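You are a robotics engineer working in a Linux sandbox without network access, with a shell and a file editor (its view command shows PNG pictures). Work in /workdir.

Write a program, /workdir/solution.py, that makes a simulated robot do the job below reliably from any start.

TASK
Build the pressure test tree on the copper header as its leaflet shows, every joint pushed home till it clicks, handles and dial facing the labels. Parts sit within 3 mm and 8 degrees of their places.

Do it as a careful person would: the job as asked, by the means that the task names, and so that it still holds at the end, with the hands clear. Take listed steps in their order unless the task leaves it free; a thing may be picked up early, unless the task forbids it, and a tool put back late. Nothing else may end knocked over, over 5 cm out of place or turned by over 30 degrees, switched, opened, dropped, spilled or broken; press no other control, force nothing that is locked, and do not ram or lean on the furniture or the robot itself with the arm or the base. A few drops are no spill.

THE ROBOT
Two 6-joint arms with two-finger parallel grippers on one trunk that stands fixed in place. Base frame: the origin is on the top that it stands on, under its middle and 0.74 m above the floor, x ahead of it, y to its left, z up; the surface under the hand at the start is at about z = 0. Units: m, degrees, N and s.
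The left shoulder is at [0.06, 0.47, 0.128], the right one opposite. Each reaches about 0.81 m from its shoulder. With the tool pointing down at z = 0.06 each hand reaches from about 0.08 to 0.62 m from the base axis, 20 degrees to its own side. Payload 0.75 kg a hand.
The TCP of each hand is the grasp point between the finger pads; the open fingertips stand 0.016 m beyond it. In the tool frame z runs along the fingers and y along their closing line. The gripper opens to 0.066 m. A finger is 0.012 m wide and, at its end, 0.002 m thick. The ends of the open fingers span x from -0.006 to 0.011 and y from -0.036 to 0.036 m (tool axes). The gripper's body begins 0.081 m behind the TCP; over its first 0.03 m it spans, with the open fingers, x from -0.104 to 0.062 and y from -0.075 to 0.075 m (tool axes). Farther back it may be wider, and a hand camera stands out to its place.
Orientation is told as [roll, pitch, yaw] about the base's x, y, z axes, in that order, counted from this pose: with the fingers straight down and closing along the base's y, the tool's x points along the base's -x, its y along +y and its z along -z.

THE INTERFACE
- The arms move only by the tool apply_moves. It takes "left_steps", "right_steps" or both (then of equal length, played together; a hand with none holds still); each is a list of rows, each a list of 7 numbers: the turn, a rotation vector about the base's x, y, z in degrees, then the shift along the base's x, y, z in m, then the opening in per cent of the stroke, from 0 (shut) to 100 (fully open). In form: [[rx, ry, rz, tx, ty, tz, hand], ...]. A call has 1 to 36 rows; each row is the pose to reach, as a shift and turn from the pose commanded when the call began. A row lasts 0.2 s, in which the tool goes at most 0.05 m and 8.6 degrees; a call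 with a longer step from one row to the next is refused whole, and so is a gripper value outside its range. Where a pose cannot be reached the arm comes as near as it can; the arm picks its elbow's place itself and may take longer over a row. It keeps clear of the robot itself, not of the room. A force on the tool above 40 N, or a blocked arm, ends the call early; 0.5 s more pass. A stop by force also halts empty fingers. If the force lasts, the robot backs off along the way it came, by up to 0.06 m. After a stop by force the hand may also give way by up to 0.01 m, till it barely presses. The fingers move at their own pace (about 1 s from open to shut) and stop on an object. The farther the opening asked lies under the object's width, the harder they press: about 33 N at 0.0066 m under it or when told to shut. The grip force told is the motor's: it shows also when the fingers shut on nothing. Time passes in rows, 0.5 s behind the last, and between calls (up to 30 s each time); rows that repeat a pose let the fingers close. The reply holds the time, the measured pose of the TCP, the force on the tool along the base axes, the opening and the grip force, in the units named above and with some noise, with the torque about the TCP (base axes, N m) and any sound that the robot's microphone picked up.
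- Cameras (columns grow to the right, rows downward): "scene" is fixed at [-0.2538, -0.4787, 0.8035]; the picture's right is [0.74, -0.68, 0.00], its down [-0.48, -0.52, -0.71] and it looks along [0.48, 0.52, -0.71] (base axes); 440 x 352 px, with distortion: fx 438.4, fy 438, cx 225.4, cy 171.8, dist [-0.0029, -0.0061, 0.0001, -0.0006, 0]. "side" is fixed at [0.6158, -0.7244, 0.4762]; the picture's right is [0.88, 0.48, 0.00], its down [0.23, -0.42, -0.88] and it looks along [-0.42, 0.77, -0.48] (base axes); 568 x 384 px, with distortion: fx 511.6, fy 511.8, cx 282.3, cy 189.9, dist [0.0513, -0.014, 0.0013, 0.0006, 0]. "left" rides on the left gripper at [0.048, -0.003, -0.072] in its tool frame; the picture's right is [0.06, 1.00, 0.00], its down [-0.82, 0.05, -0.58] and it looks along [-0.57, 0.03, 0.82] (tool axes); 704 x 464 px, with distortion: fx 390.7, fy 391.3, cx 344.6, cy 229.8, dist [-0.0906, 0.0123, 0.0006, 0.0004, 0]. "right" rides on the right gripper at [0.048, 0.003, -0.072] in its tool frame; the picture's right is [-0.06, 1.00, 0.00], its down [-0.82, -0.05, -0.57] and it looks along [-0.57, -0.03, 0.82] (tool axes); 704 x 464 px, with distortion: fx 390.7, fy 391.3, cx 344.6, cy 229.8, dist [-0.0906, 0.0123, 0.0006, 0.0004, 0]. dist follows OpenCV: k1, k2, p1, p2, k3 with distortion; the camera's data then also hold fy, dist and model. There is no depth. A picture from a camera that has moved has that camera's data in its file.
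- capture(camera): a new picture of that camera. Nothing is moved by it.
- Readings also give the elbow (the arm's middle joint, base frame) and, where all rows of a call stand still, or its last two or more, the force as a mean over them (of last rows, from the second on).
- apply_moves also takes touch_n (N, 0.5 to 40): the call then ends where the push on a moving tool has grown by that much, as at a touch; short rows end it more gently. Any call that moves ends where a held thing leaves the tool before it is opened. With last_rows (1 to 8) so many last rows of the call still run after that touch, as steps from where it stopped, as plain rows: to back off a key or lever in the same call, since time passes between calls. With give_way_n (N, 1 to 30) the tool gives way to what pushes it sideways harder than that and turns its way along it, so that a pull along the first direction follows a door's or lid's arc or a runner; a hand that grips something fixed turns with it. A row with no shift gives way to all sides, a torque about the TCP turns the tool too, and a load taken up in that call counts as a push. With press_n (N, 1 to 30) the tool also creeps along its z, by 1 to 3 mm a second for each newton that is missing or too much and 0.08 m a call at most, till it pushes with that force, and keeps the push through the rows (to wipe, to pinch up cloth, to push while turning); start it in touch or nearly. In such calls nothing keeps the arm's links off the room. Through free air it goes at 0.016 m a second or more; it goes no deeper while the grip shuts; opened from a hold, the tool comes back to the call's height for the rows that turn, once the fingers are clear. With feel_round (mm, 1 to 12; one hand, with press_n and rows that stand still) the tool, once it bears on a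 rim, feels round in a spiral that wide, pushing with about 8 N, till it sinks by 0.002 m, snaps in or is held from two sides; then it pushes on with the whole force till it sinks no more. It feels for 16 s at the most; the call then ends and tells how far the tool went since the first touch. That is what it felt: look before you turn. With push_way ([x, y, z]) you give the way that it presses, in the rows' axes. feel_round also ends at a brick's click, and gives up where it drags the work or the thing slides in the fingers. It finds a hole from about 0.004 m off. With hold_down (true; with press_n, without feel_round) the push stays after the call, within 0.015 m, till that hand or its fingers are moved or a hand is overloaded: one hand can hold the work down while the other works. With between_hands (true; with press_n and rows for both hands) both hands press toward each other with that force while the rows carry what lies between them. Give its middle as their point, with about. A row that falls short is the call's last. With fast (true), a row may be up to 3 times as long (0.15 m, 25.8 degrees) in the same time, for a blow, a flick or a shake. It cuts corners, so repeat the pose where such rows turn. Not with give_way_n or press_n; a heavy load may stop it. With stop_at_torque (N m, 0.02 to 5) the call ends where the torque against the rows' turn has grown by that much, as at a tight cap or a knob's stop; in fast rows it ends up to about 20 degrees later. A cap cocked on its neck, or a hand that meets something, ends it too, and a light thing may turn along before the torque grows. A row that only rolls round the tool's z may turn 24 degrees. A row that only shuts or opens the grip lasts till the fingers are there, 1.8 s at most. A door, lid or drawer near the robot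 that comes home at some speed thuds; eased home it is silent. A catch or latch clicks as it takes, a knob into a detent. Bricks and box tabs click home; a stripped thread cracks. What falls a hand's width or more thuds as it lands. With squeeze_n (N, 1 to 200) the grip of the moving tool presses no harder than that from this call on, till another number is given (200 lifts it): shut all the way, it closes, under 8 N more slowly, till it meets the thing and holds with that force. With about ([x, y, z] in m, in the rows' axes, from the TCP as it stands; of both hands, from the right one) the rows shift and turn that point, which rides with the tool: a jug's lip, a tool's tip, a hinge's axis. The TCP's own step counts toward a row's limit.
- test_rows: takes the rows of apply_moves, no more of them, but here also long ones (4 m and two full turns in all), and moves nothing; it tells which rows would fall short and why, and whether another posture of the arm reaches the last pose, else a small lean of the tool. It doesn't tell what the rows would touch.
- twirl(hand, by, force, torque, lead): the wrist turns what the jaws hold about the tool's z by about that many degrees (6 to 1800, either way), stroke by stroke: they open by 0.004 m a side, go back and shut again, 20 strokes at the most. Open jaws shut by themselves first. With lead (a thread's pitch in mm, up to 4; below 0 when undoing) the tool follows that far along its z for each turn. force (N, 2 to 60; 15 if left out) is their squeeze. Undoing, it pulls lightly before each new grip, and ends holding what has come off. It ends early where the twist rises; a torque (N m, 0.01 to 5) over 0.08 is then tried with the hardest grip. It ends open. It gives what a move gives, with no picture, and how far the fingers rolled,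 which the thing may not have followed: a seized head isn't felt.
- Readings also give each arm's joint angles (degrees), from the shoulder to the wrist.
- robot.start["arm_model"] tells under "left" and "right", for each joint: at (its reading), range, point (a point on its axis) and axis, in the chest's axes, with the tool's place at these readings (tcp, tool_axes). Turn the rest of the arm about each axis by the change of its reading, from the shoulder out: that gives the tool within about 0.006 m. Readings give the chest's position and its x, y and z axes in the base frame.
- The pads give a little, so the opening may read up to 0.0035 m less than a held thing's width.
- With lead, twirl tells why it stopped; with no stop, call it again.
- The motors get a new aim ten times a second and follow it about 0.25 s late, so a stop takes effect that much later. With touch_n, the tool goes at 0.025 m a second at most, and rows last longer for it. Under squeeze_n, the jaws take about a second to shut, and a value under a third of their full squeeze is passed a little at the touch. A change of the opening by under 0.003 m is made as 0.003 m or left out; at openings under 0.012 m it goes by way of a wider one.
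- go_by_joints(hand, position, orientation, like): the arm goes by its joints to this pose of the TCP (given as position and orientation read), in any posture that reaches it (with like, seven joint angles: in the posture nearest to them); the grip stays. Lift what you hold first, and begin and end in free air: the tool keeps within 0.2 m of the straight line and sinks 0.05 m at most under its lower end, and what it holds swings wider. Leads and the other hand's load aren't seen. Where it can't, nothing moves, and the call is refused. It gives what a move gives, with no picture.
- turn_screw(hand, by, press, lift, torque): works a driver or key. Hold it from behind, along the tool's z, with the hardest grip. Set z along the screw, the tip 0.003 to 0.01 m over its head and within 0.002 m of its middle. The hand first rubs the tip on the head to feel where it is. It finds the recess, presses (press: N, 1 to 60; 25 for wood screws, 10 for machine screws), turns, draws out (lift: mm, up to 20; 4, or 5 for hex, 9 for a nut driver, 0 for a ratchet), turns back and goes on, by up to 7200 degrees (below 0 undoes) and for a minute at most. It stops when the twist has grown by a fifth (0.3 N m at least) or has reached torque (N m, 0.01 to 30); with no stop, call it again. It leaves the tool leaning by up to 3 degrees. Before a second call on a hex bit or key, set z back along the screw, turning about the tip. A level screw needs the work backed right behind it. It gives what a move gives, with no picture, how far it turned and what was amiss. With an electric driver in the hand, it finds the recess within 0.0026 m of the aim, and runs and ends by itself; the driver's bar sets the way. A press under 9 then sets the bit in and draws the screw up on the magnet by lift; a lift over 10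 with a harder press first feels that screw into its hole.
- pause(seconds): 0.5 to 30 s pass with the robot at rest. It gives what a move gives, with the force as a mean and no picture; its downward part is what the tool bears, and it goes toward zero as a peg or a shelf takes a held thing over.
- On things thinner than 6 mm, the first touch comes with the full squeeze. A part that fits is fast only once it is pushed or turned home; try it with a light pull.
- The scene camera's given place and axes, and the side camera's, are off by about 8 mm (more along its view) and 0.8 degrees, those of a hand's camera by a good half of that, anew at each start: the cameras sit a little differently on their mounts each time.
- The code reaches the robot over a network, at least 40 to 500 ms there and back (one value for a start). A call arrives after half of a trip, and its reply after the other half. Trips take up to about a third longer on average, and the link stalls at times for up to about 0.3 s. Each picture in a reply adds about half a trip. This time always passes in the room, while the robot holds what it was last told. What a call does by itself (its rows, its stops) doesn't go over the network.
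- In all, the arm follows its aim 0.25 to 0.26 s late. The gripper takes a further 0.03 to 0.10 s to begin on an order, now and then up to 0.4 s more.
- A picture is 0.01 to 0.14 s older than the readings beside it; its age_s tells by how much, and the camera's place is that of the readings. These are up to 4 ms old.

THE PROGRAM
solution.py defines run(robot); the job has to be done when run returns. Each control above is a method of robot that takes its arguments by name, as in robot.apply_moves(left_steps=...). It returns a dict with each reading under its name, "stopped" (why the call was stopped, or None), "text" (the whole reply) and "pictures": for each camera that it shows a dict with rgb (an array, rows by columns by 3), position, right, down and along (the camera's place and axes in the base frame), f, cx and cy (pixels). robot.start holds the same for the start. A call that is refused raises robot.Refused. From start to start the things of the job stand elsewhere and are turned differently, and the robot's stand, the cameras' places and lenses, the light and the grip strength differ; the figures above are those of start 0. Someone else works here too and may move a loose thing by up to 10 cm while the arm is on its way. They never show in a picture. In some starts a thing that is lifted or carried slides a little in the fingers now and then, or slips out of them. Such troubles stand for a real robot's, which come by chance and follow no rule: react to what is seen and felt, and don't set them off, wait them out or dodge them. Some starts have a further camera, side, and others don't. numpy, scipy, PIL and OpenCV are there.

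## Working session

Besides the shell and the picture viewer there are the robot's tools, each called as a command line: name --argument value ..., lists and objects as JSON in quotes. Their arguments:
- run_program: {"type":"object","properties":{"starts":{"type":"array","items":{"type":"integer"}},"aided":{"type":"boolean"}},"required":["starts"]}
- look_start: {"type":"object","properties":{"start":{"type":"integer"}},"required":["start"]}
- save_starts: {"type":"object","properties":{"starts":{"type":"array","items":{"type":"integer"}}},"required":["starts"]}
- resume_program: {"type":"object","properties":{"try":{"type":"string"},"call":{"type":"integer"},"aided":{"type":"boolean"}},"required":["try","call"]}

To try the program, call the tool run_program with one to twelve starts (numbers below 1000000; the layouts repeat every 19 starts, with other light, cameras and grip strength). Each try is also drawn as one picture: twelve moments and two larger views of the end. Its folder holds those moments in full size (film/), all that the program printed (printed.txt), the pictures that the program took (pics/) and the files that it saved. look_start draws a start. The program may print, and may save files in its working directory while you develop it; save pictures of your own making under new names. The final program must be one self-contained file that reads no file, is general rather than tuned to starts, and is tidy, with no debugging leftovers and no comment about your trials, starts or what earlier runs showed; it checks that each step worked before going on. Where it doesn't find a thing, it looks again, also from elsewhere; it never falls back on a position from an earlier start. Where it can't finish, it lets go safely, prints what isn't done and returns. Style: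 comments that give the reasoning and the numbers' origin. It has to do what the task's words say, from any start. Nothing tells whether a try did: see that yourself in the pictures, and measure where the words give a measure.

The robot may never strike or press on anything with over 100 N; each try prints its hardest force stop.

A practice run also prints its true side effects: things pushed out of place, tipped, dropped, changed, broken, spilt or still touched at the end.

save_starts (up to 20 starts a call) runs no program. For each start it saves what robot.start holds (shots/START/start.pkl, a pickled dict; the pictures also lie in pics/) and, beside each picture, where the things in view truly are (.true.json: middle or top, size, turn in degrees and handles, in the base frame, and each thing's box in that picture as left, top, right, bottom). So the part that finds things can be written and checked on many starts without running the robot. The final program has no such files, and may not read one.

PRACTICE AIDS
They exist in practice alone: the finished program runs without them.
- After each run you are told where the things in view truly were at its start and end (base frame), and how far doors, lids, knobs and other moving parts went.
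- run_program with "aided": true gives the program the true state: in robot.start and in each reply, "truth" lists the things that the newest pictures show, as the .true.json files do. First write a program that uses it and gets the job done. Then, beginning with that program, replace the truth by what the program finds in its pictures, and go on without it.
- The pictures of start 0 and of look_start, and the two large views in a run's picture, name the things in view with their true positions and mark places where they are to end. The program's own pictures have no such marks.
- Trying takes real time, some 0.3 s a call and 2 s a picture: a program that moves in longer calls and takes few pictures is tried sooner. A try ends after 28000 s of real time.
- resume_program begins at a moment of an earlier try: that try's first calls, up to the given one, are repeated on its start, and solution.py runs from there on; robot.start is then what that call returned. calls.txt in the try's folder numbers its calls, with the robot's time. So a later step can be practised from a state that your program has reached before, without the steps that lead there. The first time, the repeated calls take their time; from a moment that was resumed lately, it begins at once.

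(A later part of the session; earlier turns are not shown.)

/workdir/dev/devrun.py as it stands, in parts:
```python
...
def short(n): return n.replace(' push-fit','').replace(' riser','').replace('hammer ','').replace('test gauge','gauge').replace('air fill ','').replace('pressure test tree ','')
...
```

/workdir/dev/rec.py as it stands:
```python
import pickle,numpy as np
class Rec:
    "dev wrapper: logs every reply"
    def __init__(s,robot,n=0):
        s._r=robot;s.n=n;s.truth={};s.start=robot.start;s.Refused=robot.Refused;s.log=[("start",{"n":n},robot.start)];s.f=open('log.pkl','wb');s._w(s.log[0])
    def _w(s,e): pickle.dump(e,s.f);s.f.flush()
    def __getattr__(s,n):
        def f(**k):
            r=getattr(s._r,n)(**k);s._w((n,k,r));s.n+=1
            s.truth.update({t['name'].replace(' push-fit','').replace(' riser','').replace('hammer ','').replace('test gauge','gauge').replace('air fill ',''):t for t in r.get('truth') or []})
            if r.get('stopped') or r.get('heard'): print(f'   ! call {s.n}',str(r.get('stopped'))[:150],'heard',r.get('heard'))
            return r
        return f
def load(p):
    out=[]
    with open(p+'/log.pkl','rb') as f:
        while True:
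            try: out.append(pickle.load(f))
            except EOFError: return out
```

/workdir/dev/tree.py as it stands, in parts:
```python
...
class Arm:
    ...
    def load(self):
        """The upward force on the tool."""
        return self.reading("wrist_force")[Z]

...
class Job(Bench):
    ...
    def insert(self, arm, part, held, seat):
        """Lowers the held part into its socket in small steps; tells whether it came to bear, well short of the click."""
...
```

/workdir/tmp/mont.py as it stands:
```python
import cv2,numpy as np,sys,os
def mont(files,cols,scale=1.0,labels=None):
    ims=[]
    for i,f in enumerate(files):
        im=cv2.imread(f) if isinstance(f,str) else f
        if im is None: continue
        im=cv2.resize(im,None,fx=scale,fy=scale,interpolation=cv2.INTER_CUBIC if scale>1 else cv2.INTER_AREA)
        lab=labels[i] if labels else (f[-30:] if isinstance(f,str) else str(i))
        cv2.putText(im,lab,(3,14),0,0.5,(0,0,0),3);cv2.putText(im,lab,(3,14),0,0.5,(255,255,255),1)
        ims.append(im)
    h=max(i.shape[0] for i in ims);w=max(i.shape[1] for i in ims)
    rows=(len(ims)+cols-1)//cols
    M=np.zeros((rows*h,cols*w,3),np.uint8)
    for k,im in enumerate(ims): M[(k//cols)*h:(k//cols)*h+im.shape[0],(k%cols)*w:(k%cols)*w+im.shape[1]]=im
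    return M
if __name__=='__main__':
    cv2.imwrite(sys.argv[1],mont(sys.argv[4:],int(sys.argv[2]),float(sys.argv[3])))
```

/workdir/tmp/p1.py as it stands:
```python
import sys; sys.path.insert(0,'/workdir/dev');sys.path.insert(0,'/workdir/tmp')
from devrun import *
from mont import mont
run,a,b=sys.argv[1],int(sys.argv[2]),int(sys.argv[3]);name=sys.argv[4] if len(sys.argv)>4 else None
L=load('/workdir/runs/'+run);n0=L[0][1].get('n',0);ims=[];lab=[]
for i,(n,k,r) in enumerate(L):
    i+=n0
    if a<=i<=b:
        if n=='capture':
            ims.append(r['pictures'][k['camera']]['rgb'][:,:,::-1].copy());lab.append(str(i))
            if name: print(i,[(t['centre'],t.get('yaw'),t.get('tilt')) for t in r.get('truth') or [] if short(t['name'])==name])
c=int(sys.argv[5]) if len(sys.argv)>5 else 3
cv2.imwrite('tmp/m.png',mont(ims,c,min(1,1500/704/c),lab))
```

```bash
cd /workdir; grep -n "== " runs/027_start12/log.txt | tail -50; sed -n '/== bring arrestor/,$p' runs/027_start12/log.txt | cut -c1-260 | head -120
```

```text
1:== prepared: call 86 t=181 cpu=45
3:== bring red pipe: call 86 t=181 cpu=58
28:== press red pipe: call 131 t=278 cpu=60
36:== bring blue pipe: call 149 t=307 cpu=60
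59:== press blue pipe: call 198 t=370 cpu=62
67:== bring white pipe: call 217 t=397 cpu=63
88:== press white pipe: call 261 t=461 cpu=65
96:== bring red valve: call 278 t=485 cpu=65
107:== search red valve: call 311 t=536 cpu=68
114:== press red valve: call 320 t=562 cpu=72
122:== bring blue valve: call 344 t=603 cpu=72
147:== search blue valve: call 396 t=706 cpu=87
149:== bring blue valve: call 407 t=733 cpu=88
161:== twist blue valve: call 442 t=792 cpu=91
172:== search blue valve: call 460 t=823 cpu=94
179:== press blue valve: call 469 t=849 cpu=98
187:== search blue valve: call 495 t=894 cpu=98
194:== press blue valve: call 505 t=927 cpu=102
202:== bring white valve: call 526 t=965 cpu=102
224:== search white valve: call 575 t=1049 cpu=114
226:== bring white valve: call 586 t=1077 cpu=117
238:== twist white valve: call 617 t=1125 cpu=119
250:== press white valve: call 637 t=1162 cpu=123
258:== bring arrestor: call 664 t=1200 cpu=123
283:== search arrestor: call 770 t=1465 cpu=138
285:== bring arrestor: call 780 t=1490 cpu=138
298:== press arrestor: call 816 t=1559 cpu=140
306:== bring gauge: call 835 t=1589 cpu=140
321:== twist gauge: call 883 t=1673 cpu=141
333:== press gauge: call 901 t=1698 cpu=142
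341:== bring nipple: call 920 t=1729 cpu=142
352:== search nipple: call 952 t=1779 cpu=143
356:== press nipple: call 978 t=1844 cpu=145
364:== end: call 996 t=1874 cpu=145
== bring arrestor: call 664 t=1200 cpu=123
pick arrestor left 3.40 [-11.4 0.8 12.1] 105.00 [43.5 38.1 74.1 16.7 65.9 -89.0]
  sight arrestor [1.3 -0.9 0.4 -2.1 -1.5 -0.2] 0.89 210 0.76
  sight arrestor [0.1 -0.1 0.1 -0.4 -0.1 -0.0] 0.84 207 0.67
  at grasp [0.0 -0.1 -0.1 -0.1 -1.0 1.4] [-1.3 1.5 0.8]
  grip 14.50 15.90
  in hand [-0.2 0.5 -0.7 -2.0 0.8 -0.0] 0.48
  in hand [0.0 -0.2 0.2 -0.4 0.5 0.6] 0.42
  insert [0.8 -0.0 23.7] -0.10 23.3/2 22.8/6 felt 22.4/5 [-0.5 0.1 -0.5 -1.1 0.1 22.4] [-1.7 0.9 5.3]
  in hand [0.2 -0.2 0.8 -0.3 0.4 0.4] 0.44
  insert [1.2 0.9 24.2] 1.80 24.1/6 felt 23.9/8 [-1.1 0.6 0.6 10.6 -2.2 23.9] [1.6 3.3 7.8]
  in hand [0.1 0.2 0.3 -0.2 0.1 0.1] 0.39
  insert [0.6 0.2 24.4] 3.30 24.4/6 24.4/11 felt 23.2/7 23.0/10 [-0.3 -0.2 0.2 0.6 0.9 23.0] [-3.7 -1.6 9.8]
  in hand [0.0 0.1 0.1 0.2 -0.0 -0.1] 0.41
  insert [-0.6 -0.0 24.1] 0.00 23.1/3 23.0/6 felt 22.9/6 [-0.7 -0.1 0.7 0.0 0.1 22.9] [-2.4 -0.4 6.4]
  in hand [-0.0 -0.1 -0.1 -0.0 -0.0 0.0] 0.43
  insert [0.1 -0.4 23.8] 0.20 22.9/4 22.9/5 felt 22.8/6 [-0.6 0.1 -0.8 1.1 -1.0 22.8] [-3.9 1.8 6.3]
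  in hand [0.0 -0.0 0.0 -0.1 0.0 0.1] 0.44
  insert [-0.8 0.2 24.0] 0.80 23.9/7 felt 23.4/6 [-0.9 -0.3 0.6 -3.1 -0.3 23.4] [-0.7 -0.2 6.2]
  in hand [0.0 0.1 0.1 -0.2 0.0 0.1] 0.44
  insert [0.5 0.7 24.4] 2.10 24.3/5 24.2/6 24.2/10 felt 24.2/7 [-0.7 -0.1 2.5 6.4 -2.7 24.2] [6.6 -1.3 6.6]
  in hand [0.0 -0.6 0.0 -8.7 -0.0 8.0] 0.40
  spots 0.19 0.19 0.19 0.19
laid [130.0 100.0 15.0] [0.6 0.0 0.3 0.1 2.4 -4.3] [-0.5 2.3 0.8]
   truth ([0.107, 0.111, 0.013], -117.0, 91) seated False home False
== search arrestor: call 770 t=1465 cpu=138
   truth ([0.107, 0.111, 0.013], -117.0, 91) seated False home False
== bring arrestor: call 780 t=1490 cpu=138
pick arrestor left 0.64 [-10.9 -1.1 49.0] 90.00 [82.8 12.9 115.3 -0.6 52.0 -129.3]
  sight arrestor [-0.5 -0.9 -0.4 -0.2 0.5 -2.7] 0.96 188 0.93
  sight arrestor [0.4 0.6 0.0 0.0 0.3 0.6] 0.96 191 0.93
  at grasp [0.3 -0.3 0.1 0.7 1.4 -1.5] [-0.6 0.0 1.3]
  grip 24.60 26.10
  in hand [-0.0 1.3 -0.0 0.4 1.3 -0.2] 0.90
  in hand [-0.0 0.1 -0.1 0.1 0.2 -0.2] 0.86
   ! call 807 stopped in row 3 (left hand): it sank and bears again, or is held from two sides; the commanded pose is now the measured one heard None
  insert [0.3 -0.2 23.9] 0.40 20.0/3 20.0/5 felt -1.1/2 -0.9/2 -0.9/3 -1.3/4 -1.2/5 [-0.6 -0.1 -0.1 -0.9 -0.8 -1.2] [2.4 -5.2 5.2]
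  sight arrestor [-0.7 -1.1 -0.0 -0.6 1.0 -0.8] 0.81 138 0.73
  socket [-0.6 1.0 0.4] -15.04 1.30
   truth ([0.3, 0.087, 0.196], -178.0, 1) seated True home False
== press arrestor: call 816 t=1559 cpu=140
press left 0.11 8.00
  sight arrestor [0.1 0.5 5.8 0.1 0.3 -0.0] 0.74 82 0.52
  socket [-0.6 1.3 0.4] -9.24 0.83
  over top [-0.0 0.0 0.1 -0.2 0.6 1.9] [2.5 -3.7 2.1]
   ! call 832 None heard snap
pushed True (1 -1 2|-1.8 1.8 1.1) (-0 2 7|-1.1 1.4 1.0) (-0 2 15|0.2 2.5 0.7) (-1 0 22|-0.1 3.7 -0.1)
   truth ([0.3, 0.086, 0.195], -178.0, 1) seated True home True
== bring gauge: call 835 t=1589 cpu=140
pick gauge right 3.40 [8.0 -0.0 74.1] 60.00 [86.2 -1.9 144.5 -30.3 58.1 -34.3]
  sight gauge [-0.3 0.5 -0.6 0.3 -0.8 1.0] 0.86 106 0.83
  sight gauge [-0.7 -1.1 0.2 -0.6 0.1 3.4] 0.95 125 0.92
  at grasp [0.2 0.0 0.1 -0.6 1.5 0.2] [-2.4 0.0 3.6]
  grip 50.80 51.00
  in hand [5.5 -0.1 4.7 -1.3 2.4 0.6] 0.94
  in hand [-0.5 -0.3 -0.3 -0.2 0.1 0.3] 0.79
  insert [0.7 -0.3 22.3] -0.60 22.5/1 22.6/1 22.7/-2 22.4/0 22.3/2 22.3/5 felt 21.9/5 [0.1 0.2 -1.7 -10.0 8.9 21.9] [-3.5 -6.0 4.9]
  in hand [-1.2 0.7 -0.6 0.2 0.2 -0.7] 0.82
   ! call 876 stopped in row 3 (right hand): it sank and bears again, or is held from two sides; the commanded pose is now the measured one heard None
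  insert [-0.1 -0.2 24.5] -0.80 20.7/4 20.6/9 felt 2.2/2 2.3/3 2.5/1 2.4/5 [-0.5 0.3 -0.5 1.0 -1.0 2.4] [0.7 -4.4 4.7]
  sight gauge [-0.2 -0.4 8.9 3.1 0.5 0.2] 0.90 107 0.86
  socket [3.1 0.5 1.4] -36.11 0.43
   truth ([0.301, 0.002, 0.193], -131.0, 1) seated True home False
== twist gauge: call 883 t=1673 cpu=141
twist gauge right 0.22 36.11 [0.0 0.0 72.2] 45.00
  sight gauge [0.1 0.2 -3.6 -0.8 -1.1 -0.1] 0.53 114 0.45
  socket [2.4 -0.5 1.2] -39.76 0.20
  sight gauge [0.4 0.6 1.4 -1.2 0.5 0.0] 0.48 129 0.40
  socket [1.1 -0.0 1.2] -38.33 0.56
  at grasp [-0.0 0.1 0.2 0.2 0.1 0.9] [-1.0 -2.7 -1.3]
  grip 21.30 22.00
  twisted [0.3 -0.0 -0.2 -0.8 -0.5 0.1] [-1.1 -0.3 0.3]
  sight gauge [0.0 0.6 -0.2 -0.1 0.3 0.3] 0.93 99 0.81
  socket [-0.1 0.3 1.7] -0.18 0.59
   truth ([0.301, 0.001, 0.193], -90.0, 1) seated True home False
== press gauge: call 901 t=1698 cpu=142
press left 0.92 24.00
  sight gauge [-0.0 -1.4 -0.1 0.9 1.2 -0.1] 0.91 89 0.84
  socket [0.8 1.4 1.6] -0.30 0.78
  over top [-0.3 -0.2 0.4 1.1 0.8 2.8] [1.1 -1.8 -0.1]
   ! call 917 None heard snap
pushed True (1 -2 4|0.2 2.7 0.1) (-1 2 7|-0.6 3.7 0.1) (-0 2 15|-1.7 3.9 -1.4)
   truth ([0.3, 0.001, 0.192], -90.0, 1) seated True home True
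== bring nipple: call 920 t=1729 cpu=142
pick nipple right 0.33 [-6.9 -1.4 35.0] 90.00 [34.6 30.9 86.1 -3.3 58.2 -150.4]
  sight nipple [-0.1 -1.4 -0.1 1.6 0.1 -2.0] 0.75 138 0.69
  sight nipple [-0.6 0.1 0.2 -0.6 -0.1 -0.8] 0.77 155 0.72
  at grasp [0.0 -0.1 0.3 0.1 1.4 -1.2] [-1.1 0.8 -0.1]
  grip 22.70 24.00
  in hand [-0.5 -3.5 -0.1 -2.6 1.0 -4.0] 0.63
  in hand [-0.5 2.9 0.0 -0.0 0.1 2.8] 0.71
  insert [-0.6 0.7 23.4] 0.80 20.5/0 18.5/2 17.8/5 16.9/7 [0.6 -0.8 -0.1 0.1 0.0 16.9] [-1.1 -0.9 7.3]
  sight nipple [0.9 0.2 -0.9 0.4 -0.7 0.1] 0.27 104 0.16
   truth ([0.296, -0.088, 0.194], 104.0, 11) seated False home False
== search nipple: call 952 t=1779 cpu=143
  sight nipple [0.9 -1.4 2.1 -0.3 0.3 2.2] 0.28 333 0.19
  sight nipple [-0.4 0.5 -16.0 -0.7 -0.3 0.8] 0.82 368 0.73
   truth ([0.3, -0.086, 0.181], 102.0, 0) seated True home False
== press nipple: call 978 t=1844 cpu=145
press right 0.10 8.00
  sight nipple [0.3 0.2 1.4 -0.5 0.0 -0.0] 0.82 76 0.72
  socket [-1.2 -0.3 0.7] -14.61 0.69
  over top [0.3 -0.1 -0.4 -0.4 -0.0 2.9] [1.9 2.2 0.9]
   ! call 992 None heard snap
pushed True (0 1 5|-1.2 -1.5 0.3) (-1 -1 11|-1.1 -1.4 0.2) (-2 -2 16|-2.7 -1.7 -0.7)
   truth ([0.299, -0.085, 0.18], 102.0, 0) seated True home True
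== end: call 996 t=1874 cpu=145
home [True, True, True, True, True, True, True, True, True]
```

```bash
cd /workdir; export OMP_NUM_THREADS=1 OPENBLAS_NUM_THREADS=1; python tmp/p1.py 027_start12 664 770 arrestor 4; grep -h "^pick\|insert" runs/027_start*/log.txt | grep -B1 -h "felt" | cut -c1-200 | head -150
```

```text
667 [([0.379, 0.041, 0.013], 147.0, 90)]
671 [([0.379, 0.041, 0.013], 147.0, 90)]
680 [([0.377, 0.038, 0.057], 155.0, 91)]
682 [([0.304, 0.084, 0.259], 80.0, 0)]
693 [([0.301, 0.088, 0.228], 77.0, 1)]
703 [([0.305, 0.081, 0.226], 78.0, 2)]
716 [([0.309, 0.093, 0.225], 79.0, 2)]
727 [([0.305, 0.091, 0.228], 79.0, 2)]
738 [([0.306, 0.089, 0.227], 78.0, 2)]
748 [([0.298, 0.089, 0.228], 78.0, 2)]
760 [([0.294, 0.078, 0.225], 79.0, 3)]
pick white pipe left 0.15 [0.0 -0.0 58.2] 45.00 [55.7 41.1 72.3 39.2 35.5 -62.9]
  insert [0.4 0.8 24.6] 0.90 22.0/1 21.1/5 19.5/5 19.5/8 felt 1.3/1 1.5/0 1.4/5 1.1/6 [-0.6 0.1 0.1 -0.1 -1.7 1.1] [1.3 -2.8 6.1]
--
pick red pipe right 0.15 [-0.0 0.0 58.2] 45.00 [28.4 8.1 128.5 59.4 52.2 -119.1]
  insert [-0.1 -0.1 21.3] 2.40 21.4/3 21.4/9 felt 2.2/2 2.2/3 2.8/1 2.1/1 2.0/2 2.1/6 2.1/8 [0.2 0.5 0.1 -2.0 1.6 2.1] [-6.3 -7.0 8.1]
--
pick white pipe right 0.15 [0.0 0.0 58.2] 45.00 [58.3 7.4 129.4 -75.2 33.3 113.2]
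  insert [1.1 -0.2 23.1] 1.40 20.5/4 20.7/10 felt 1.5/3 1.8/1 1.6/1 1.5/3 1.4/5 1.3/7 [0.1 -0.4 -0.1 0.9 0.9 1.3] [0.4 -0.5 7.1]
--
pick blue valve right 0.86 [-2.1 -3.0 51.9] 75.00 [79.0 30.8 89.0 -28.7 39.8 -46.9]
  insert [-0.5 0.6 21.0] -0.10 19.5/1 19.6/2 19.4/6 felt -2.0/2 [1.3 -0.9 0.2 0.7 -2.1 -2.0] [-1.1 -1.1 2.0]
--
pick arrestor left 3.40 [-11.4 0.8 12.1] 105.00 [43.5 38.1 74.1 16.7 65.9 -89.0]
  insert [0.8 -0.0 23.7] -0.10 23.3/2 22.8/6 felt 22.4/5 [-0.5 0.1 -0.5 -1.1 0.1 22.4] [-1.7 0.9 5.3]
  insert [1.2 0.9 24.2] 1.80 24.1/6 felt 23.9/8 [-1.1 0.6 0.6 10.6 -2.2 23.9] [1.6 3.3 7.8]
  insert [0.6 0.2 24.4] 3.30 24.4/6 24.4/11 felt 23.2/7 23.0/10 [-0.3 -0.2 0.2 0.6 0.9 23.0] [-3.7 -1.6 9.8]
  insert [-0.6 -0.0 24.1] 0.00 23.1/3 23.0/6 felt 22.9/6 [-0.7 -0.1 0.7 0.0 0.1 22.9] [-2.4 -0.4 6.4]
  insert [0.1 -0.4 23.8] 0.20 22.9/4 22.9/5 felt 22.8/6 [-0.6 0.1 -0.8 1.1 -1.0 22.8] [-3.9 1.8 6.3]
  insert [-0.8 0.2 24.0] 0.80 23.9/7 felt 23.4/6 [-0.9 -0.3 0.6 -3.1 -0.3 23.4] [-0.7 -0.2 6.2]
  insert [0.5 0.7 24.4] 2.10 24.3/5 24.2/6 24.2/10 felt 24.2/7 [-0.7 -0.1 2.5 6.4 -2.7 24.2] [6.6 -1.3 6.6]
pick arrestor left 0.64 [-10.9 -1.1 49.0] 90.00 [82.8 12.9 115.3 -0.6 52.0 -129.3]
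  insert [0.3 -0.2 23.9] 0.40 20.0/3 20.0/5 felt -1.1/2 -0.9/2 -0.9/3 -1.3/4 -1.2/5 [-0.6 -0.1 -0.1 -0.9 -0.8 -1.2] [2.4 -5.2 5.2]
pick gauge right 3.40 [8.0 -0.0 74.1] 60.00 [86.2 -1.9 144.5 -30.3 58.1 -34.3]
  insert [0.7 -0.3 22.3] -0.60 22.5/1 22.6/1 22.7/-2 22.4/0 22.3/2 22.3/5 felt 21.9/5 [0.1 0.2 -1.7 -10.0 8.9 21.9] [-3.5 -6.0 4.9]
  insert [-0.1 -0.2 24.5] -0.80 20.7/4 20.6/9 felt 2.2/2 2.3/3 2.5/1 2.4/5 [-0.5 0.3 -0.5 1.0 -1.0 2.4] [0.7 -4.4 4.7]
--
pick red pipe right 0.15 [0.0 0.0 58.2] 45.00 [23.9 -5.7 146.7 80.2 34.7 -115.5]
  insert [-0.1 -0.6 22.9] 0.90 20.2/3 19.8/5 felt 1.8/4 1.7/4 1.8/3 1.8/3 1.8/3 1.8/4 1.7/7 [0.3 0.2 -0.2 -0.7 1.2 1.7] [-1.8 1.5 6.9]
--
pick arrestor right 0.57 [-5.9 -0.6 56.7] 75.00 [19.5 14.2 115.4 14.3 40.3 138.2]
  insert [-0.6 -0.2 24.2] 0.80 21.5/1 21.5/4 21.4/6 felt 0.4/2 0.6/3 0.3/4 0.3/4 0.1/6 [0.2 0.1 0.1 -0.6 -0.5 0.1] [0.7 3.5 6.1]
--
pick red pipe right 0.15 [-0.0 0.0 58.2] 45.00 [35.2 11.1 124.9 68.1 47.5 -116.4]
  insert [-0.1 0.0 24.5] 0.70 19.9/2 19.2/6 felt 0.7/2 1.5/0 0.9/0 0.8/1 0.9/3 1.1/4 1.0/4 1.1/6 [0.5 0.0 0.2 -0.6 1.3 1.1] [-3.9 -6.9 6.1]
--
pick arrestor right 0.62 [-9.8 0.9 57.7] 75.00 [31.5 3.2 130.9 9.5 33.8 156.7]
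  insert [-0.6 -1.8 22.4] -0.90 22.3/-0 20.1/2 20.1/4 20.1/6 felt -0.8/2 -0.5/3 -0.8/3 -0.8/3 -0.7/2 -0.6/2 -0.5/2 -0.7/5 [-0.1 -0.3 0.1 -1.3 -0.5 -0.7] [0.0 0.5 5.0]
--
pick nipple right 0.64 [-11.0 0.0 35.0] 90.00 [78.6 25.6 94.9 -4.9 57.5 -126.9]
  insert [-1.3 1.0 23.4] 0.20 21.4/3 21.4/5 felt 0.7/2 0.7/3 0.9/3 0.9/4 0.7/7 [0.1 -0.2 -0.3 0.1 -0.3 0.7] [-1.2 -5.6 7.4]
--
pick white pipe right 0.15 [0.0 0.0 58.2] 45.00 [58.8 7.3 129.8 -73.6 33.9 114.7]
  insert [-0.3 0.8 23.7] 1.60 21.3/2 19.6/6 19.7/8 felt 1.6/4 1.7/5 1.7/4 1.8/4 1.6/6 [0.2 -0.1 -0.0 1.0 0.6 1.6] [0.5 -1.1 6.5]
--
pick gauge right 3.07 [8.0 -0.0 74.1] 60.00 [46.2 41.2 72.7 32.9 55.1 103.5]
  insert [-0.1 -0.6 23.9] -1.60 21.7/-1 21.2/1 21.1/0 21.1/2 21.0/4 21.0/4 21.0/6 felt 12.2/1 12.2/4 12.6/6 [1.3 -0.3 0.7 -4.1 2.7 12.6] [3.6 6.6 5.8]
--
pick blue pipe left 0.15 [-0.0 -0.0 58.2] 45.00 [67.9 37.7 77.5 45.5 30.0 -56.1]
  insert [-0.5 0.4 22.8] 0.70 21.7/6 felt 5.5/-0 5.9/0 4.9/2 3.8/3 3.6/6 [0.6 0.3 -0.1 -2.2 0.4 3.6] [-6.1 8.8 6.0]
--
pick red valve left 0.46 [-2.5 7.1 52.9] 75.00 [66.1 20.6 103.9 18.9 62.6 -120.5]
  insert [0.0 0.4 23.5] 0.90 20.5/-0 18.0/3 17.8/7 felt 9.1/0 8.3/2 6.6/5 6.3/6 [-0.4 -0.2 0.1 0.3 -0.8 6.3] [-1.5 1.7 6.3]
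--
pick blue pipe left 0.15 [0.0 -0.0 58.2] 45.00 [81.9 48.3 58.5 -32.4 34.7 42.9]
  insert [0.4 1.4 21.6] 0.30 21.3/2 19.6/4 18.9/6 felt 1.5/3 1.6/0 1.4/1 1.2/2 1.1/3 1.3/7 [0.2 -0.3 -0.3 0.4 -0.3 1.3] [-1.4 4.5 7.2]
pick white pipe right 0.15 [-0.0 0.0 58.2] 45.00 [23.2 15.1 117.9 57.9 54.1 -116.1]
  insert [0.3 0.6 22.9] 1.30 20.2/2 20.1/6 felt 1.4/2 1.4/4 1.3/5 1.2/5 1.2/7 [0.5 -0.5 0.1 1.4 1.3 1.2] [3.1 3.0 6.6]
pick red valve left 0.28 [-1.7 5.7 58.7] 75.00 [43.2 6.0 127.5 -20.5 44.8 -91.3]
  insert [1.3 0.8 24.4] -0.40 22.3/1 22.1/5 felt 13.7/1 11.5/2 11.4/1 11.2/4 9.3/4 8.2/7 [-0.5 0.2 -0.0 -1.2 -1.7 8.2] [-1.5 -3.3 6.7]
--
pick arrestor left 3.37 [-11.3 -1.3 12.1] 105.00 [44.3 38.2 73.5 14.9 66.1 -86.3]
  insert [0.5 -0.1 23.6] 0.40 23.1/3 21.3/4 20.7/8 felt 20.0/5 [-1.1 -0.1 0.3 -4.9 3.4 20.0] [6.7 -5.8 5.2]
  insert [0.8 0.1 24.0] 2.50 23.8/7 23.6/7 felt 19.6/7 19.6/8 [-0.2 -0.7 0.4 -5.9 -1.5 19.6] [1.9 1.0 7.7]
  insert [0.8 0.1 23.9] 0.40 23.8/4 23.7/6 felt 19.5/8 [-1.2 -1.0 3.2 -8.2 0.7 19.5] [3.0 1.1 7.9]
  insert [0.6 0.5 23.7] 1.20 23.6/2 23.6/3 23.4/8 felt 19.2/7 [-0.1 1.0 2.3 -3.7 -4.1 19.2] [-0.2 7.7 7.0]
  insert [0.9 0.4 24.6] 0.50 23.6/2 23.5/5 felt 18.7/9 [-1.0 0.2 0.6 -3.8 1.6 18.7] [2.8 -2.5 8.9]
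  insert [0.9 0.2 23.7] 0.50 23.2/4 23.0/7 felt 18.3/7 [-0.4 0.7 0.4 -3.0 0.6 18.3] [-0.7 2.4 6.7]
  insert [1.8 0.1 24.4] 0.20 22.8/2 22.7/6 felt 18.9/5 [-2.0 -0.3 2.8 -8.0 2.8 18.9] [4.7 -1.7 5.0]
  insert [0.9 -0.0 23.7] 0.20 23.4/5 felt 18.8/7 [-1.3 -0.4 2.0 -7.1 1.9 18.8] [2.6 -0.5 7.1]
  insert [1.4 -0.4 23.6] -0.40 23.5/4 23.3/7 felt 18.8/7 [-1.2 -0.1 1.7 -7.4 1.4 18.8] [4.2 0.5 7.4]
--
pick white pipe right 0.15 [0.0 0.0 58.2] 45.00 [53.3 2.2 137.3 -74.2 33.8 112.9]
  insert [-0.8 -0.4 24.0] 0.90 20.8/3 20.1/9 felt 7.3/-0 7.1/3 7.0/6 [0.0 -0.6 0.2 1.2 0.9 7.0] [-0.4 -1.7 6.5]
--
pick red valve right 1.43 [-2.0 -7.3 52.9] 75.00 [77.0 26.7 94.6 7.2 43.2 -16.6]
  insert [-1.0 -0.3 22.7] 0.10 20.3/-0 20.1/2 20.1/5 felt 11.6/0 11.4/4 11.3/4 11.2/4 11.1/7 [0.6 0.0 0.1 -1.7 1.8 11.1] [-0.3 4.7 7.2]
--
pick nipple right 0.64 [-10.9 1.3 35.0] 90.00 [46.6 42.6 64.5 7.3 75.7 47.1]
  insert [0.1 -1.2 22.8] 0.10 22.5/5 felt 2.0/0 1.7/0 1.7/1 1.5/5 [0.4 -0.2 0.2 -1.0 0.5 1.5] [-1.1 1.0 4.8]
--
pick blue pipe left 0.15 [-0.0 -0.0 58.2] 45.00 [67.1 39.2 75.8 48.4 33.7 -66.9]
  insert [-1.1 -0.3 24.1] 1.20 22.4/1 20.4/0 18.7/1 18.6/2 18.5/3 18.5/7 felt 0.7/0 0.7/0 0.7/3 0.5/4 0.5/9 [0.1 0.2 0.1 0.0 0.5 0.5] [-1.5 5.4 8.6]
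pick white pipe left 0.15 [0.0 0.0 58.2] 45.00 [55.8 50.2 54.8 40.6 41.9 -57.0]
  insert [-0.1 0.3 22.9] 1.50 20.0/1 19.1/3 18.1/7 felt 0.5/1 0.5/-2 0.1/1 0.1/3 0.1/4 0.0/6 [-0.3 0.2 -0.0 -0.7 -0.9 0.0] [-2.3 4.0 6.5]
--
pick gauge right 2.10 [11.0 -0.0 69.0] 90.00 [39.0 -2.6 136.6 0.6 47.9 123.3]
  insert [0.1 -0.4 22.9] -1.70 23.0/-2 21.9/-1 21.8/0 21.5/0 19.0/1 17.8/4 17.7/4 17.4/8 felt 0.1/4 0.6/0 0.5/3 0.7/3 0.4/5 [0.1 0.4 -0.1 1.4 -0.1 0.4] [0.6 -1.8 5.2]
--
pick white pipe right 0.15 [-0.0 0.0 58.2] 45.00 [36.0 20.1 109.7 65.9 42.5 -103.0]
  insert [-0.1 0.0 23.9] 0.40 20.7/1 19.0/3 18.8/6 felt 1.0/2 0.9/4 1.0/0 0.9/3 0.8/4 0.8/6 [0.2 -0.2 -0.2 1.4 -0.1 0.8] [0.1 -0.7 5.8]
pick red valve left 0.56 [-5.8 3.9 57.0] 90.00 [76.4 21.8 101.6 -1.9 56.2 94.5]
  insert [-1.0 -1.5 22.3] 0.70 22.3/3 22.1/8 felt 11.3/-0 10.6/5 10.3/6 [-0.3 -0.9 0.3 1.3 1.2 10.3] [0.6 1.8 6.1]
pick blue valve left 1.55 [-5.5 -5.2 60.9] 60.00 [36.5 7.6 124.7 3.5 74.9 110.1]
  insert [-0.1 0.8 24.6] -1.80 23.4/-1 23.2/-1 21.8/0 20.8/4 20.3/7 felt 14.2/-1 14.2/-0 14.1/5 [0.0 -0.2 0.1 -0.3 1.2 14.1] [-0.5 2.8 5.3]
pick white valve left 1.22 [-8.2 5.5 59.7] 75.00 [87.6 18.1 108.8 -4.1 68.0 -4.4]
  insert [-0.3 -1.0 24.4] 0.80 21.6/0 19.7/2 19.3/4 19.0/5 felt 9.5/-1 9.5/-0 9.5/2 9.0/4 7.5/6 [-0.4 -0.5 -0.2 -0.5 -1.0 7.5] [-2.3 1.2 6.2]
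--
pick white pipe left 0.15 [-0.0 -0.0 58.2] 45.00 [54.6 41.9 70.5 42.0 39.8 -66.5]
  insert [-0.3 -0.0 21.9] 2.90 21.9/5 21.9/8 felt 1.7/3 2.8/0 2.9/-1 2.8/1 2.6/2 2.4/3 1.5/7 1.5/6 1.5/10 [-0.3 0.1 0.0 -1.5 -1.8 1.5] [2.3 -9.0 10.0]
pick red valve left 0.78 [-6.9 -1.3 63.0] 90.00 [22.1 18.3 107.2 -2.4 56.3 120.2]
  insert [-0.1 0.5 23.1] -1.40 20.0/-1 20.0/5 felt 10.6/0 10.1/5 [0.0 -1.1 -0.3 -1.3 -0.2 10.1] [-0.3 -0.4 4.9]
--
pick arrestor left 0.62 [-9.8 -0.7 57.7] 75.00 [82.7 44.4 62.4 -8.5 90.0 -19.0]
  insert [0.1 -0.0 23.4] 0.80 21.1/3 21.0/7 felt 20.2/7 [-0.7 0.7 0.2 10.1 -2.0 20.2] [-1.1 3.4 7.2]
  insert [-0.0 0.5 23.5] -0.10 21.5/3 21.5/6 felt 0.2/2 0.2/2 0.2/3 0.3/4 0.3/6 [-0.2 -0.0 -0.4 -1.0 -1.3 0.3] [-1.3 -2.3 5.7]
```

View /workdir/tmp/m.png

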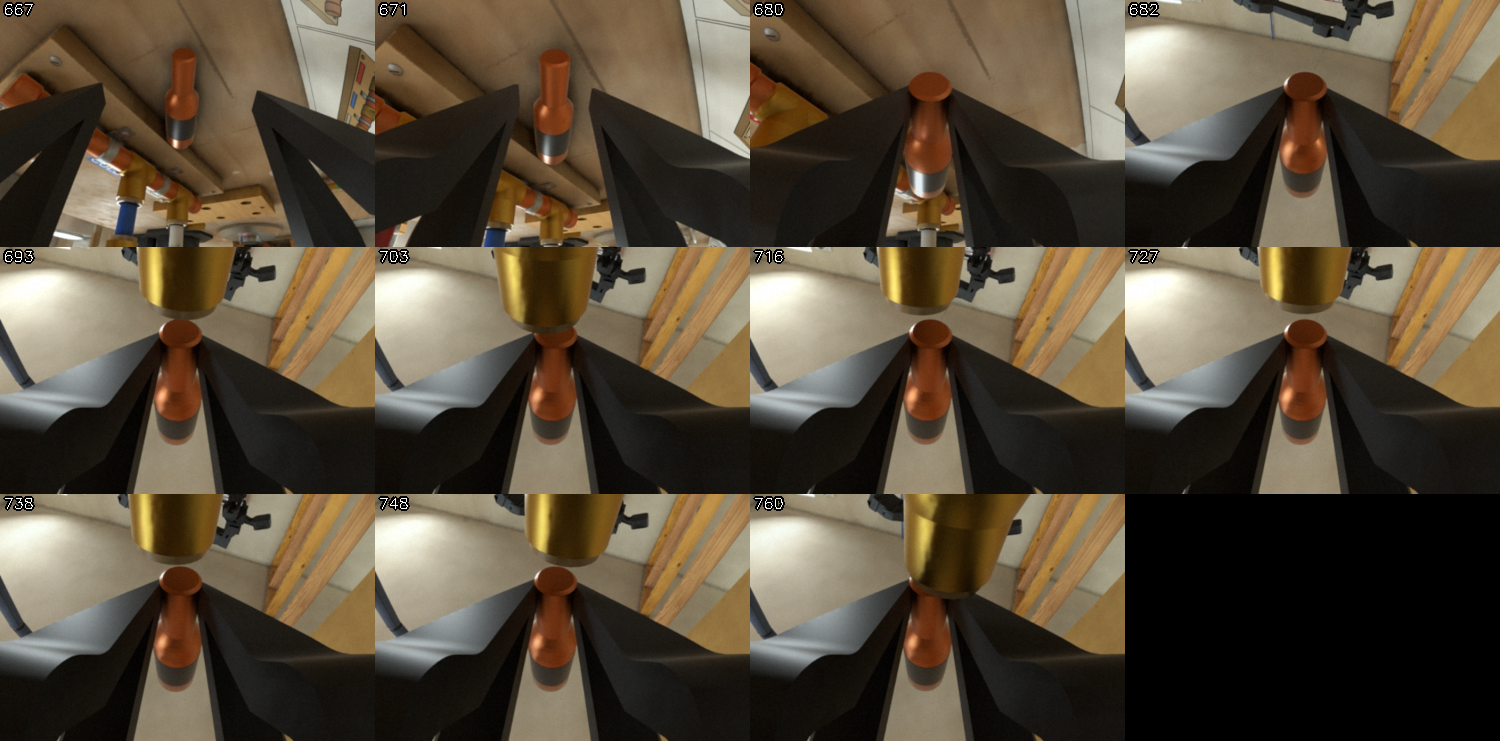

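```bash
cd /workdir; export OMP_NUM_THREADS=1 OPENBLAS_NUM_THREADS=1; cat tmp/tr.py; for s in 1 3 4 6 7 8 18 25 31; do echo "## $s"; python - <<EOF
import sys; sys.path.insert(0,'/workdir/dev')
from devrun import *
import re
run='027_start$s'
L=load('/workdir/runs/'+run)
log=open(f'/workdir/runs/{run}/log.txt').read()
marks=[(int(m.group(2)),m.group(1)) for m in re.finditer(r'== (.*): call (\d+)',log)]
for name in ('red valve','blue valve','white valve','gauge'):
    start=max(c for c,t in marks if t=='press '+name)
    last=None;out=[]
    for i,(n,k,r) in enumerate(L):
        if i<start: continue
        for t in r.get('truth') or []:
            if short(t['name'])==name and t['yaw']!=last:
                last=t['yaw'];out.append(f"{last:.0f}@{[m for c,m in marks if c<i][-1]}")
    print(' ',name,out)
EOF
done
```

```text
import sys; sys.path.insert(0,'/workdir/dev')
from devrun import *
run=sys.argv[1];L=load('/workdir/runs/'+run);n0=L[0][1].get('n',0)
for name in sys.argv[2:]:
    last=None
    for i,(n,k,r) in enumerate(L):
        for t in r.get('truth') or []:
            if short(t['name'])==name and t['centre'][2]>.07:
                v=(t['centre'],t['yaw'],t['tilt'])
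                if last is None or abs(v[1]-last[1])>1.5: print(name,i+n0,v);last=v
print([t for t in L[0][2]['truth'] if 'valve' in t['name']][0])
## 1
  red valve ['-91@twist red valve', '-90@press red valve', '-89@press red valve']
  blue valve ['-91@bring blue valve', '-92@press blue valve']
  white valve ['-88@search white valve', '-89@press white valve', '-90@press white valve']
  gauge ['-90@twist gauge', '-91@press gauge', '-90@press gauge', '-91@press gauge']
## 3
  red valve ['-90@bring red valve']
  blue valve ['-90@twist blue valve', '-91@press blue valve', '-90@press blue valve']
  white valve ['-90@twist white valve']
  gauge ['-91@twist gauge']
## 4
  red valve ['-91@bring red valve', '-92@press red valve']
  blue valve ['-90@search blue valve', '-89@press gauge']
  white valve ['-88@bring white valve', '-89@press white valve']
  gauge ['-94@bring gauge']
## 6
  red valve ['-90@bring red valve', '-91@press red valve', '-92@press red valve']
  blue valve ['-90@bring blue valve', '-91@press blue valve', '-92@press blue valve', '-91@press gauge', '-92@press gauge']
  white valve ['-88@twist white valve', '-87@press white valve']
  gauge ['-90@twist gauge', '-89@press gauge', '-90@press gauge', '-89@press gauge']
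## 7
  red valve ['-91@bring red valve']
  blue valve ['-90@bring blue valve']
  white valve ['-90@bring white valve']
  gauge ['-90@twist gauge', '-91@press gauge']
## 8
  red valve ['-91@bring red valve', '-93@bring arrestor', '-94@bring arrestor']
  blue valve ['-90@twist blue valve', '-91@press blue valve']
  white valve ['-90@twist white valve', '-91@press white valve']
  gauge ['-89@twist gauge']
## 18
  red valve ['-93@twist red valve', '-92@press red valve']
  blue valve ['-89@twist blue valve', '-88@twist gauge']
  white valve ['-91@bring white valve']
  gauge ['-91@twist gauge']
## 25
  red valve ['-89@bring red valve']
  blue valve ['-90@bring blue valve', '-91@press blue valve']
  white valve ['-89@bring white valve']
  gauge ['-90@twist gauge', '-89@press gauge', '-90@press gauge']
## 31
  red valve ['-91@bring red valve', '-90@press red valve', '-91@bring arrestor', '-90@bring arrestor', '-91@bring arrestor', '-90@bring arrestor', '-91@bring arrestor', '-90@bring arrestor', '-91@bring arrestor', '-90@bring arrestor', '-89@bring arrestor', '-88@bring arrestor', '-86@bring arrestor']
  blue valve ['-89@twist blue valve']
  white valve ['-90@twist white valve', '-89@bring nipple', '-90@press nipple']
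  gauge ['-90@search gauge']
```

```bash
cd /workdir; for s in 25 3; do grep -n -B6 -A3 "touched" runs/027_start$s/log.txt | cut -c1-170 | head -90; done
```

```text
162-pushed True (2 -2 1|-5.3 0.7 0.5) (0 0 1|-2.5 2.2 0.0) (-2 3 5|-3.1 3.4 -6.0) (-1 0 11|-2.4 2.8 -10.4) (-0 1 16|-1.9 1.9 -12.8) (-2 2 20|-1.4 1.5 -18.3)
163-   truth ([0.293, 0.05, 0.132], -91.0, 1) seated True home True
164-== bring white valve: call 469 t=804 cpu=87
165-pick white valve left 1.81 [-8.1 5.6 59.7] 75.00 [40.1 28.1 91.9 -10.3 70.8 -45.7]
166-  sight white valve [-0.7 0.4 0.9 -1.4 0.3 -1.6] 0.97 200 0.90
167-  sight white valve [-0.4 0.2 -0.1 0.1 0.2 -0.1] 0.98 186 0.90
168:  touched [-1.8 -0.1 12.5] [0.1 -0.1 -0.2 0.3 -0.5 5.5]
169-   truth ([0.402, 0.251, 0.02], 179.0, 90) seated False home False
170-== bring white valve: call 482 t=823 cpu=89
171-pick white valve left 2.43 [-6.3 4.2 52.9] 75.00 [39.0 27.1 94.0 -9.6 68.9 134.0]
172-  sight white valve [-0.8 -0.1 -0.3 1.0 0.8 -0.6] 0.91 316 0.84
173-  sight white valve [0.6 -0.2 0.1 -0.1 0.2 0.9] 0.89 242 0.81
174:  touched [-4.7 0.1 21.0] [-0.0 -0.4 -0.5 0.1 -2.1 9.1]
175-   truth ([0.402, 0.251, 0.02], 179.0, 90) seated False home False
176-== bring white valve: call 495 t=846 cpu=91
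177-pick white valve left 3.07 [-8.2 -5.5 59.7] 75.00 [21.1 15.1 113.1 21.6 47.4 98.4]
178-  sight white valve [-0.7 0.6 -0.3 -0.1 -1.7 0.3] 0.91 189 0.85
179-  sight white valve [0.2 -0.4 0.2 0.3 0.5 0.3] 0.92 168 0.86
180:  touched [-5.5 7.7 22.0] [-0.4 -0.2 -0.2 1.1 0.9 5.1]
181-   truth ([0.402, 0.251, 0.02], 179.0, 90) seated False home False
182-== bring white valve: call 509 t=865 cpu=92
183-pick white valve left 3.07 [-9.5 6.4 59.9] 75.00 [39.5 27.2 92.7 -9.0 69.7 133.7]
184-  sight white valve [-0.3 -0.0 -0.1 -0.3 0.6 -0.8] 0.89 317 0.82
185-  sight white valve [0.6 0.2 0.2 -0.3 0.6 0.3] 0.89 246 0.82
186:  touched [-3.6 0.7 18.7] [-0.1 -0.1 -0.6 -0.4 -1.7 4.5]
187-   truth ([0.402, 0.251, 0.02], 179.0, 90) seated False home False
188-== bring white valve: call 523 t=884 cpu=95
189-pick white valve left 3.34 [-9.5 -6.3 59.9] 75.00 [21.0 14.9 113.2 21.8 47.5 -81.7]
190-  sight white valve [-0.1 -0.1 0.1 -0.1 -2.7 0.2] 0.75 317 0.64
191-  sight white valve [-0.7 -0.5 -0.5 -0.4 0.1 0.8] 0.75 251 0.63
192:  touched [-4.6 4.7 22.5] [-0.5 -0.6 0.2 1.4 0.3 5.7]
193-   truth ([0.401, 0.251, 0.02], -180.0, 90) seated False home False
194-== bring white valve: call 537 t=909 cpu=97
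195-pick white valve left 3.43 [-8.1 5.6 59.7] 75.00 [39.5 27.1 93.1 -8.7 69.0 -46.6]
196-  sight white valve [1.1 -3.1 1.5 -1.6 1.7 -0.2] 0.98 186 0.91
197-  sight white valve [-0.4 -0.5 -0.0 -0.2 0.2 -0.1] 0.97 163 0.88
198:  touched [-1.5 -1.0 15.6] [-0.5 -0.3 -0.2 0.3 -1.7 5.4]
199-   truth ([0.401, 0.251, 0.02], -180.0, 90) seated False home False
200-== bring white valve: call 551 t=928 cpu=99
201-pick white valve left 4.05 [-10.1 4.3 13.0] 90.00 [33.0 11.4 118.9 -10.5 37.6 -46.9]
202-  sight white valve [0.1 -0.6 -0.2 1.7 -1.9 -0.1] 0.79 238 0.70
203-  sight white valve [-0.3 0.6 0.2 -0.8 0.7 0.4] 0.79 253 0.68
204:  touched [-7.6 4.1 15.0] [0.3 0.1 -0.2 -2.9 0.6 9.4]
205-   truth ([0.401, 0.251, 0.02], -180.0, 90) seated False home False
206-== bring white valve: call 563 t=944 cpu=101
207-pick white valve left 4.19 [-6.3 4.9 68.1] 60.00 [44.4 36.0 81.9 -17.3 84.2 -39.4]
208-  sight white valve [0.7 -0.2 0.1 -0.9 2.0 -0.6] 0.94 150 0.88
209-  sight white valve [-0.3 -0.1 -0.2 0.0 0.1 0.1] 0.99 155 0.92
210:  touched [-2.4 -0.8 17.1] [-0.3 -0.6 -0.8 -0.3 -2.8 4.9]
211-   truth ([0.401, 0.251, 0.02], -180.0, 90) seated False home False
212-== bring white valve: call 578 t=964 cpu=103
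213-pick white valve left 4.78 [-10.1 4.4 57.0] 90.00 [38.6 15.4 112.9 -11.6 40.8 138.8]
214-  sight white valve [-0.6 -0.1 -0.3 1.6 -0.2 0.0] 0.86 242 0.79
215-  sight white valve [-0.0 0.5 0.0 -0.3 -0.2 0.8] 0.90 245 0.83
216:  touched [-11.9 6.2 22.7] [0.2 -0.4 -0.5 -0.5 -0.6 8.2]
217-   truth ([0.401, 0.251, 0.02], -180.0, 90) seated False home False
218-== bring white valve: call 592 t=991 cpu=106
219-pick white valve left 4.38 [-6.6 -8.8 57.0] 90.00 [24.8 25.9 95.3 10.2 72.0 111.6]
234-   truth ([0.147, -0.314, 0.011], -60.0, 90) seated False home False
235-== search gauge: call 611 t=1136 cpu=90
236-   truth ([0.147, -0.314, 0.011], -60.0, 90) seated False home False
237-== bring gauge: call 619 t=1155 cpu=90
238-pick gauge right 2.22 [11.0 -0.0 69.0] 90.00 [61.5 -21.9 155.9 2.0 48.2 -149.8]
239-  sight gauge [-0.7 0.8 -0.0 0.1 -1.4 -0.9] 0.91 134 0.87
240:  touched [0.0 -0.6 0.3] [0.2 0.0 0.4 -1.1 0.4 39.9]
241-   truth ([0.147, -0.314, 0.011], -60.0, 90) seated False home False
242-== bring gauge: call 626 t=1175 cpu=91
243-pick gauge right 2.24 [11.0 -0.0 63.0] 90.00 [60.2 -21.0 155.2 2.0 48.0 28.9]
244-  sight gauge [0.0 0.3 0.1 0.6 2.0 0.0] 0.81 190 0.76
245-  sight gauge [-0.1 -0.2 -0.1 -1.3 -0.9 1.5] 0.89 184 0.83
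246:  touched [0.4 0.7 1.5] [0.1 -0.1 0.3 0.3 0.9 20.9]
247-   truth ([0.147, -0.314, 0.011], -60.0, 90) seated False home False
248-== bring gauge: call 635 t=1192 cpu=91
249-pick gauge right 3.42 [11.4 -0.0 65.9] 75.00 [73.7 -30.3 163.0 -15.1 39.9 55.1]
250-  sight gauge [-0.2 -0.5 -0.0 0.7 0.6 1.4] 0.96 181 0.88
251:  touched [0.4 1.0 1.1] [-0.7 1.2 -0.1 -9.7 -4.8 59.9]
252-   truth ([0.147, -0.314, 0.011], -60.0, 90) seated False home False
253-== bring gauge: call 639 t=1197 cpu=91
254-pick gauge right 3.68 [11.0 -0.0 31.0] 90.00 [55.6 -14.7 149.9 2.0 47.0 24.4]
```

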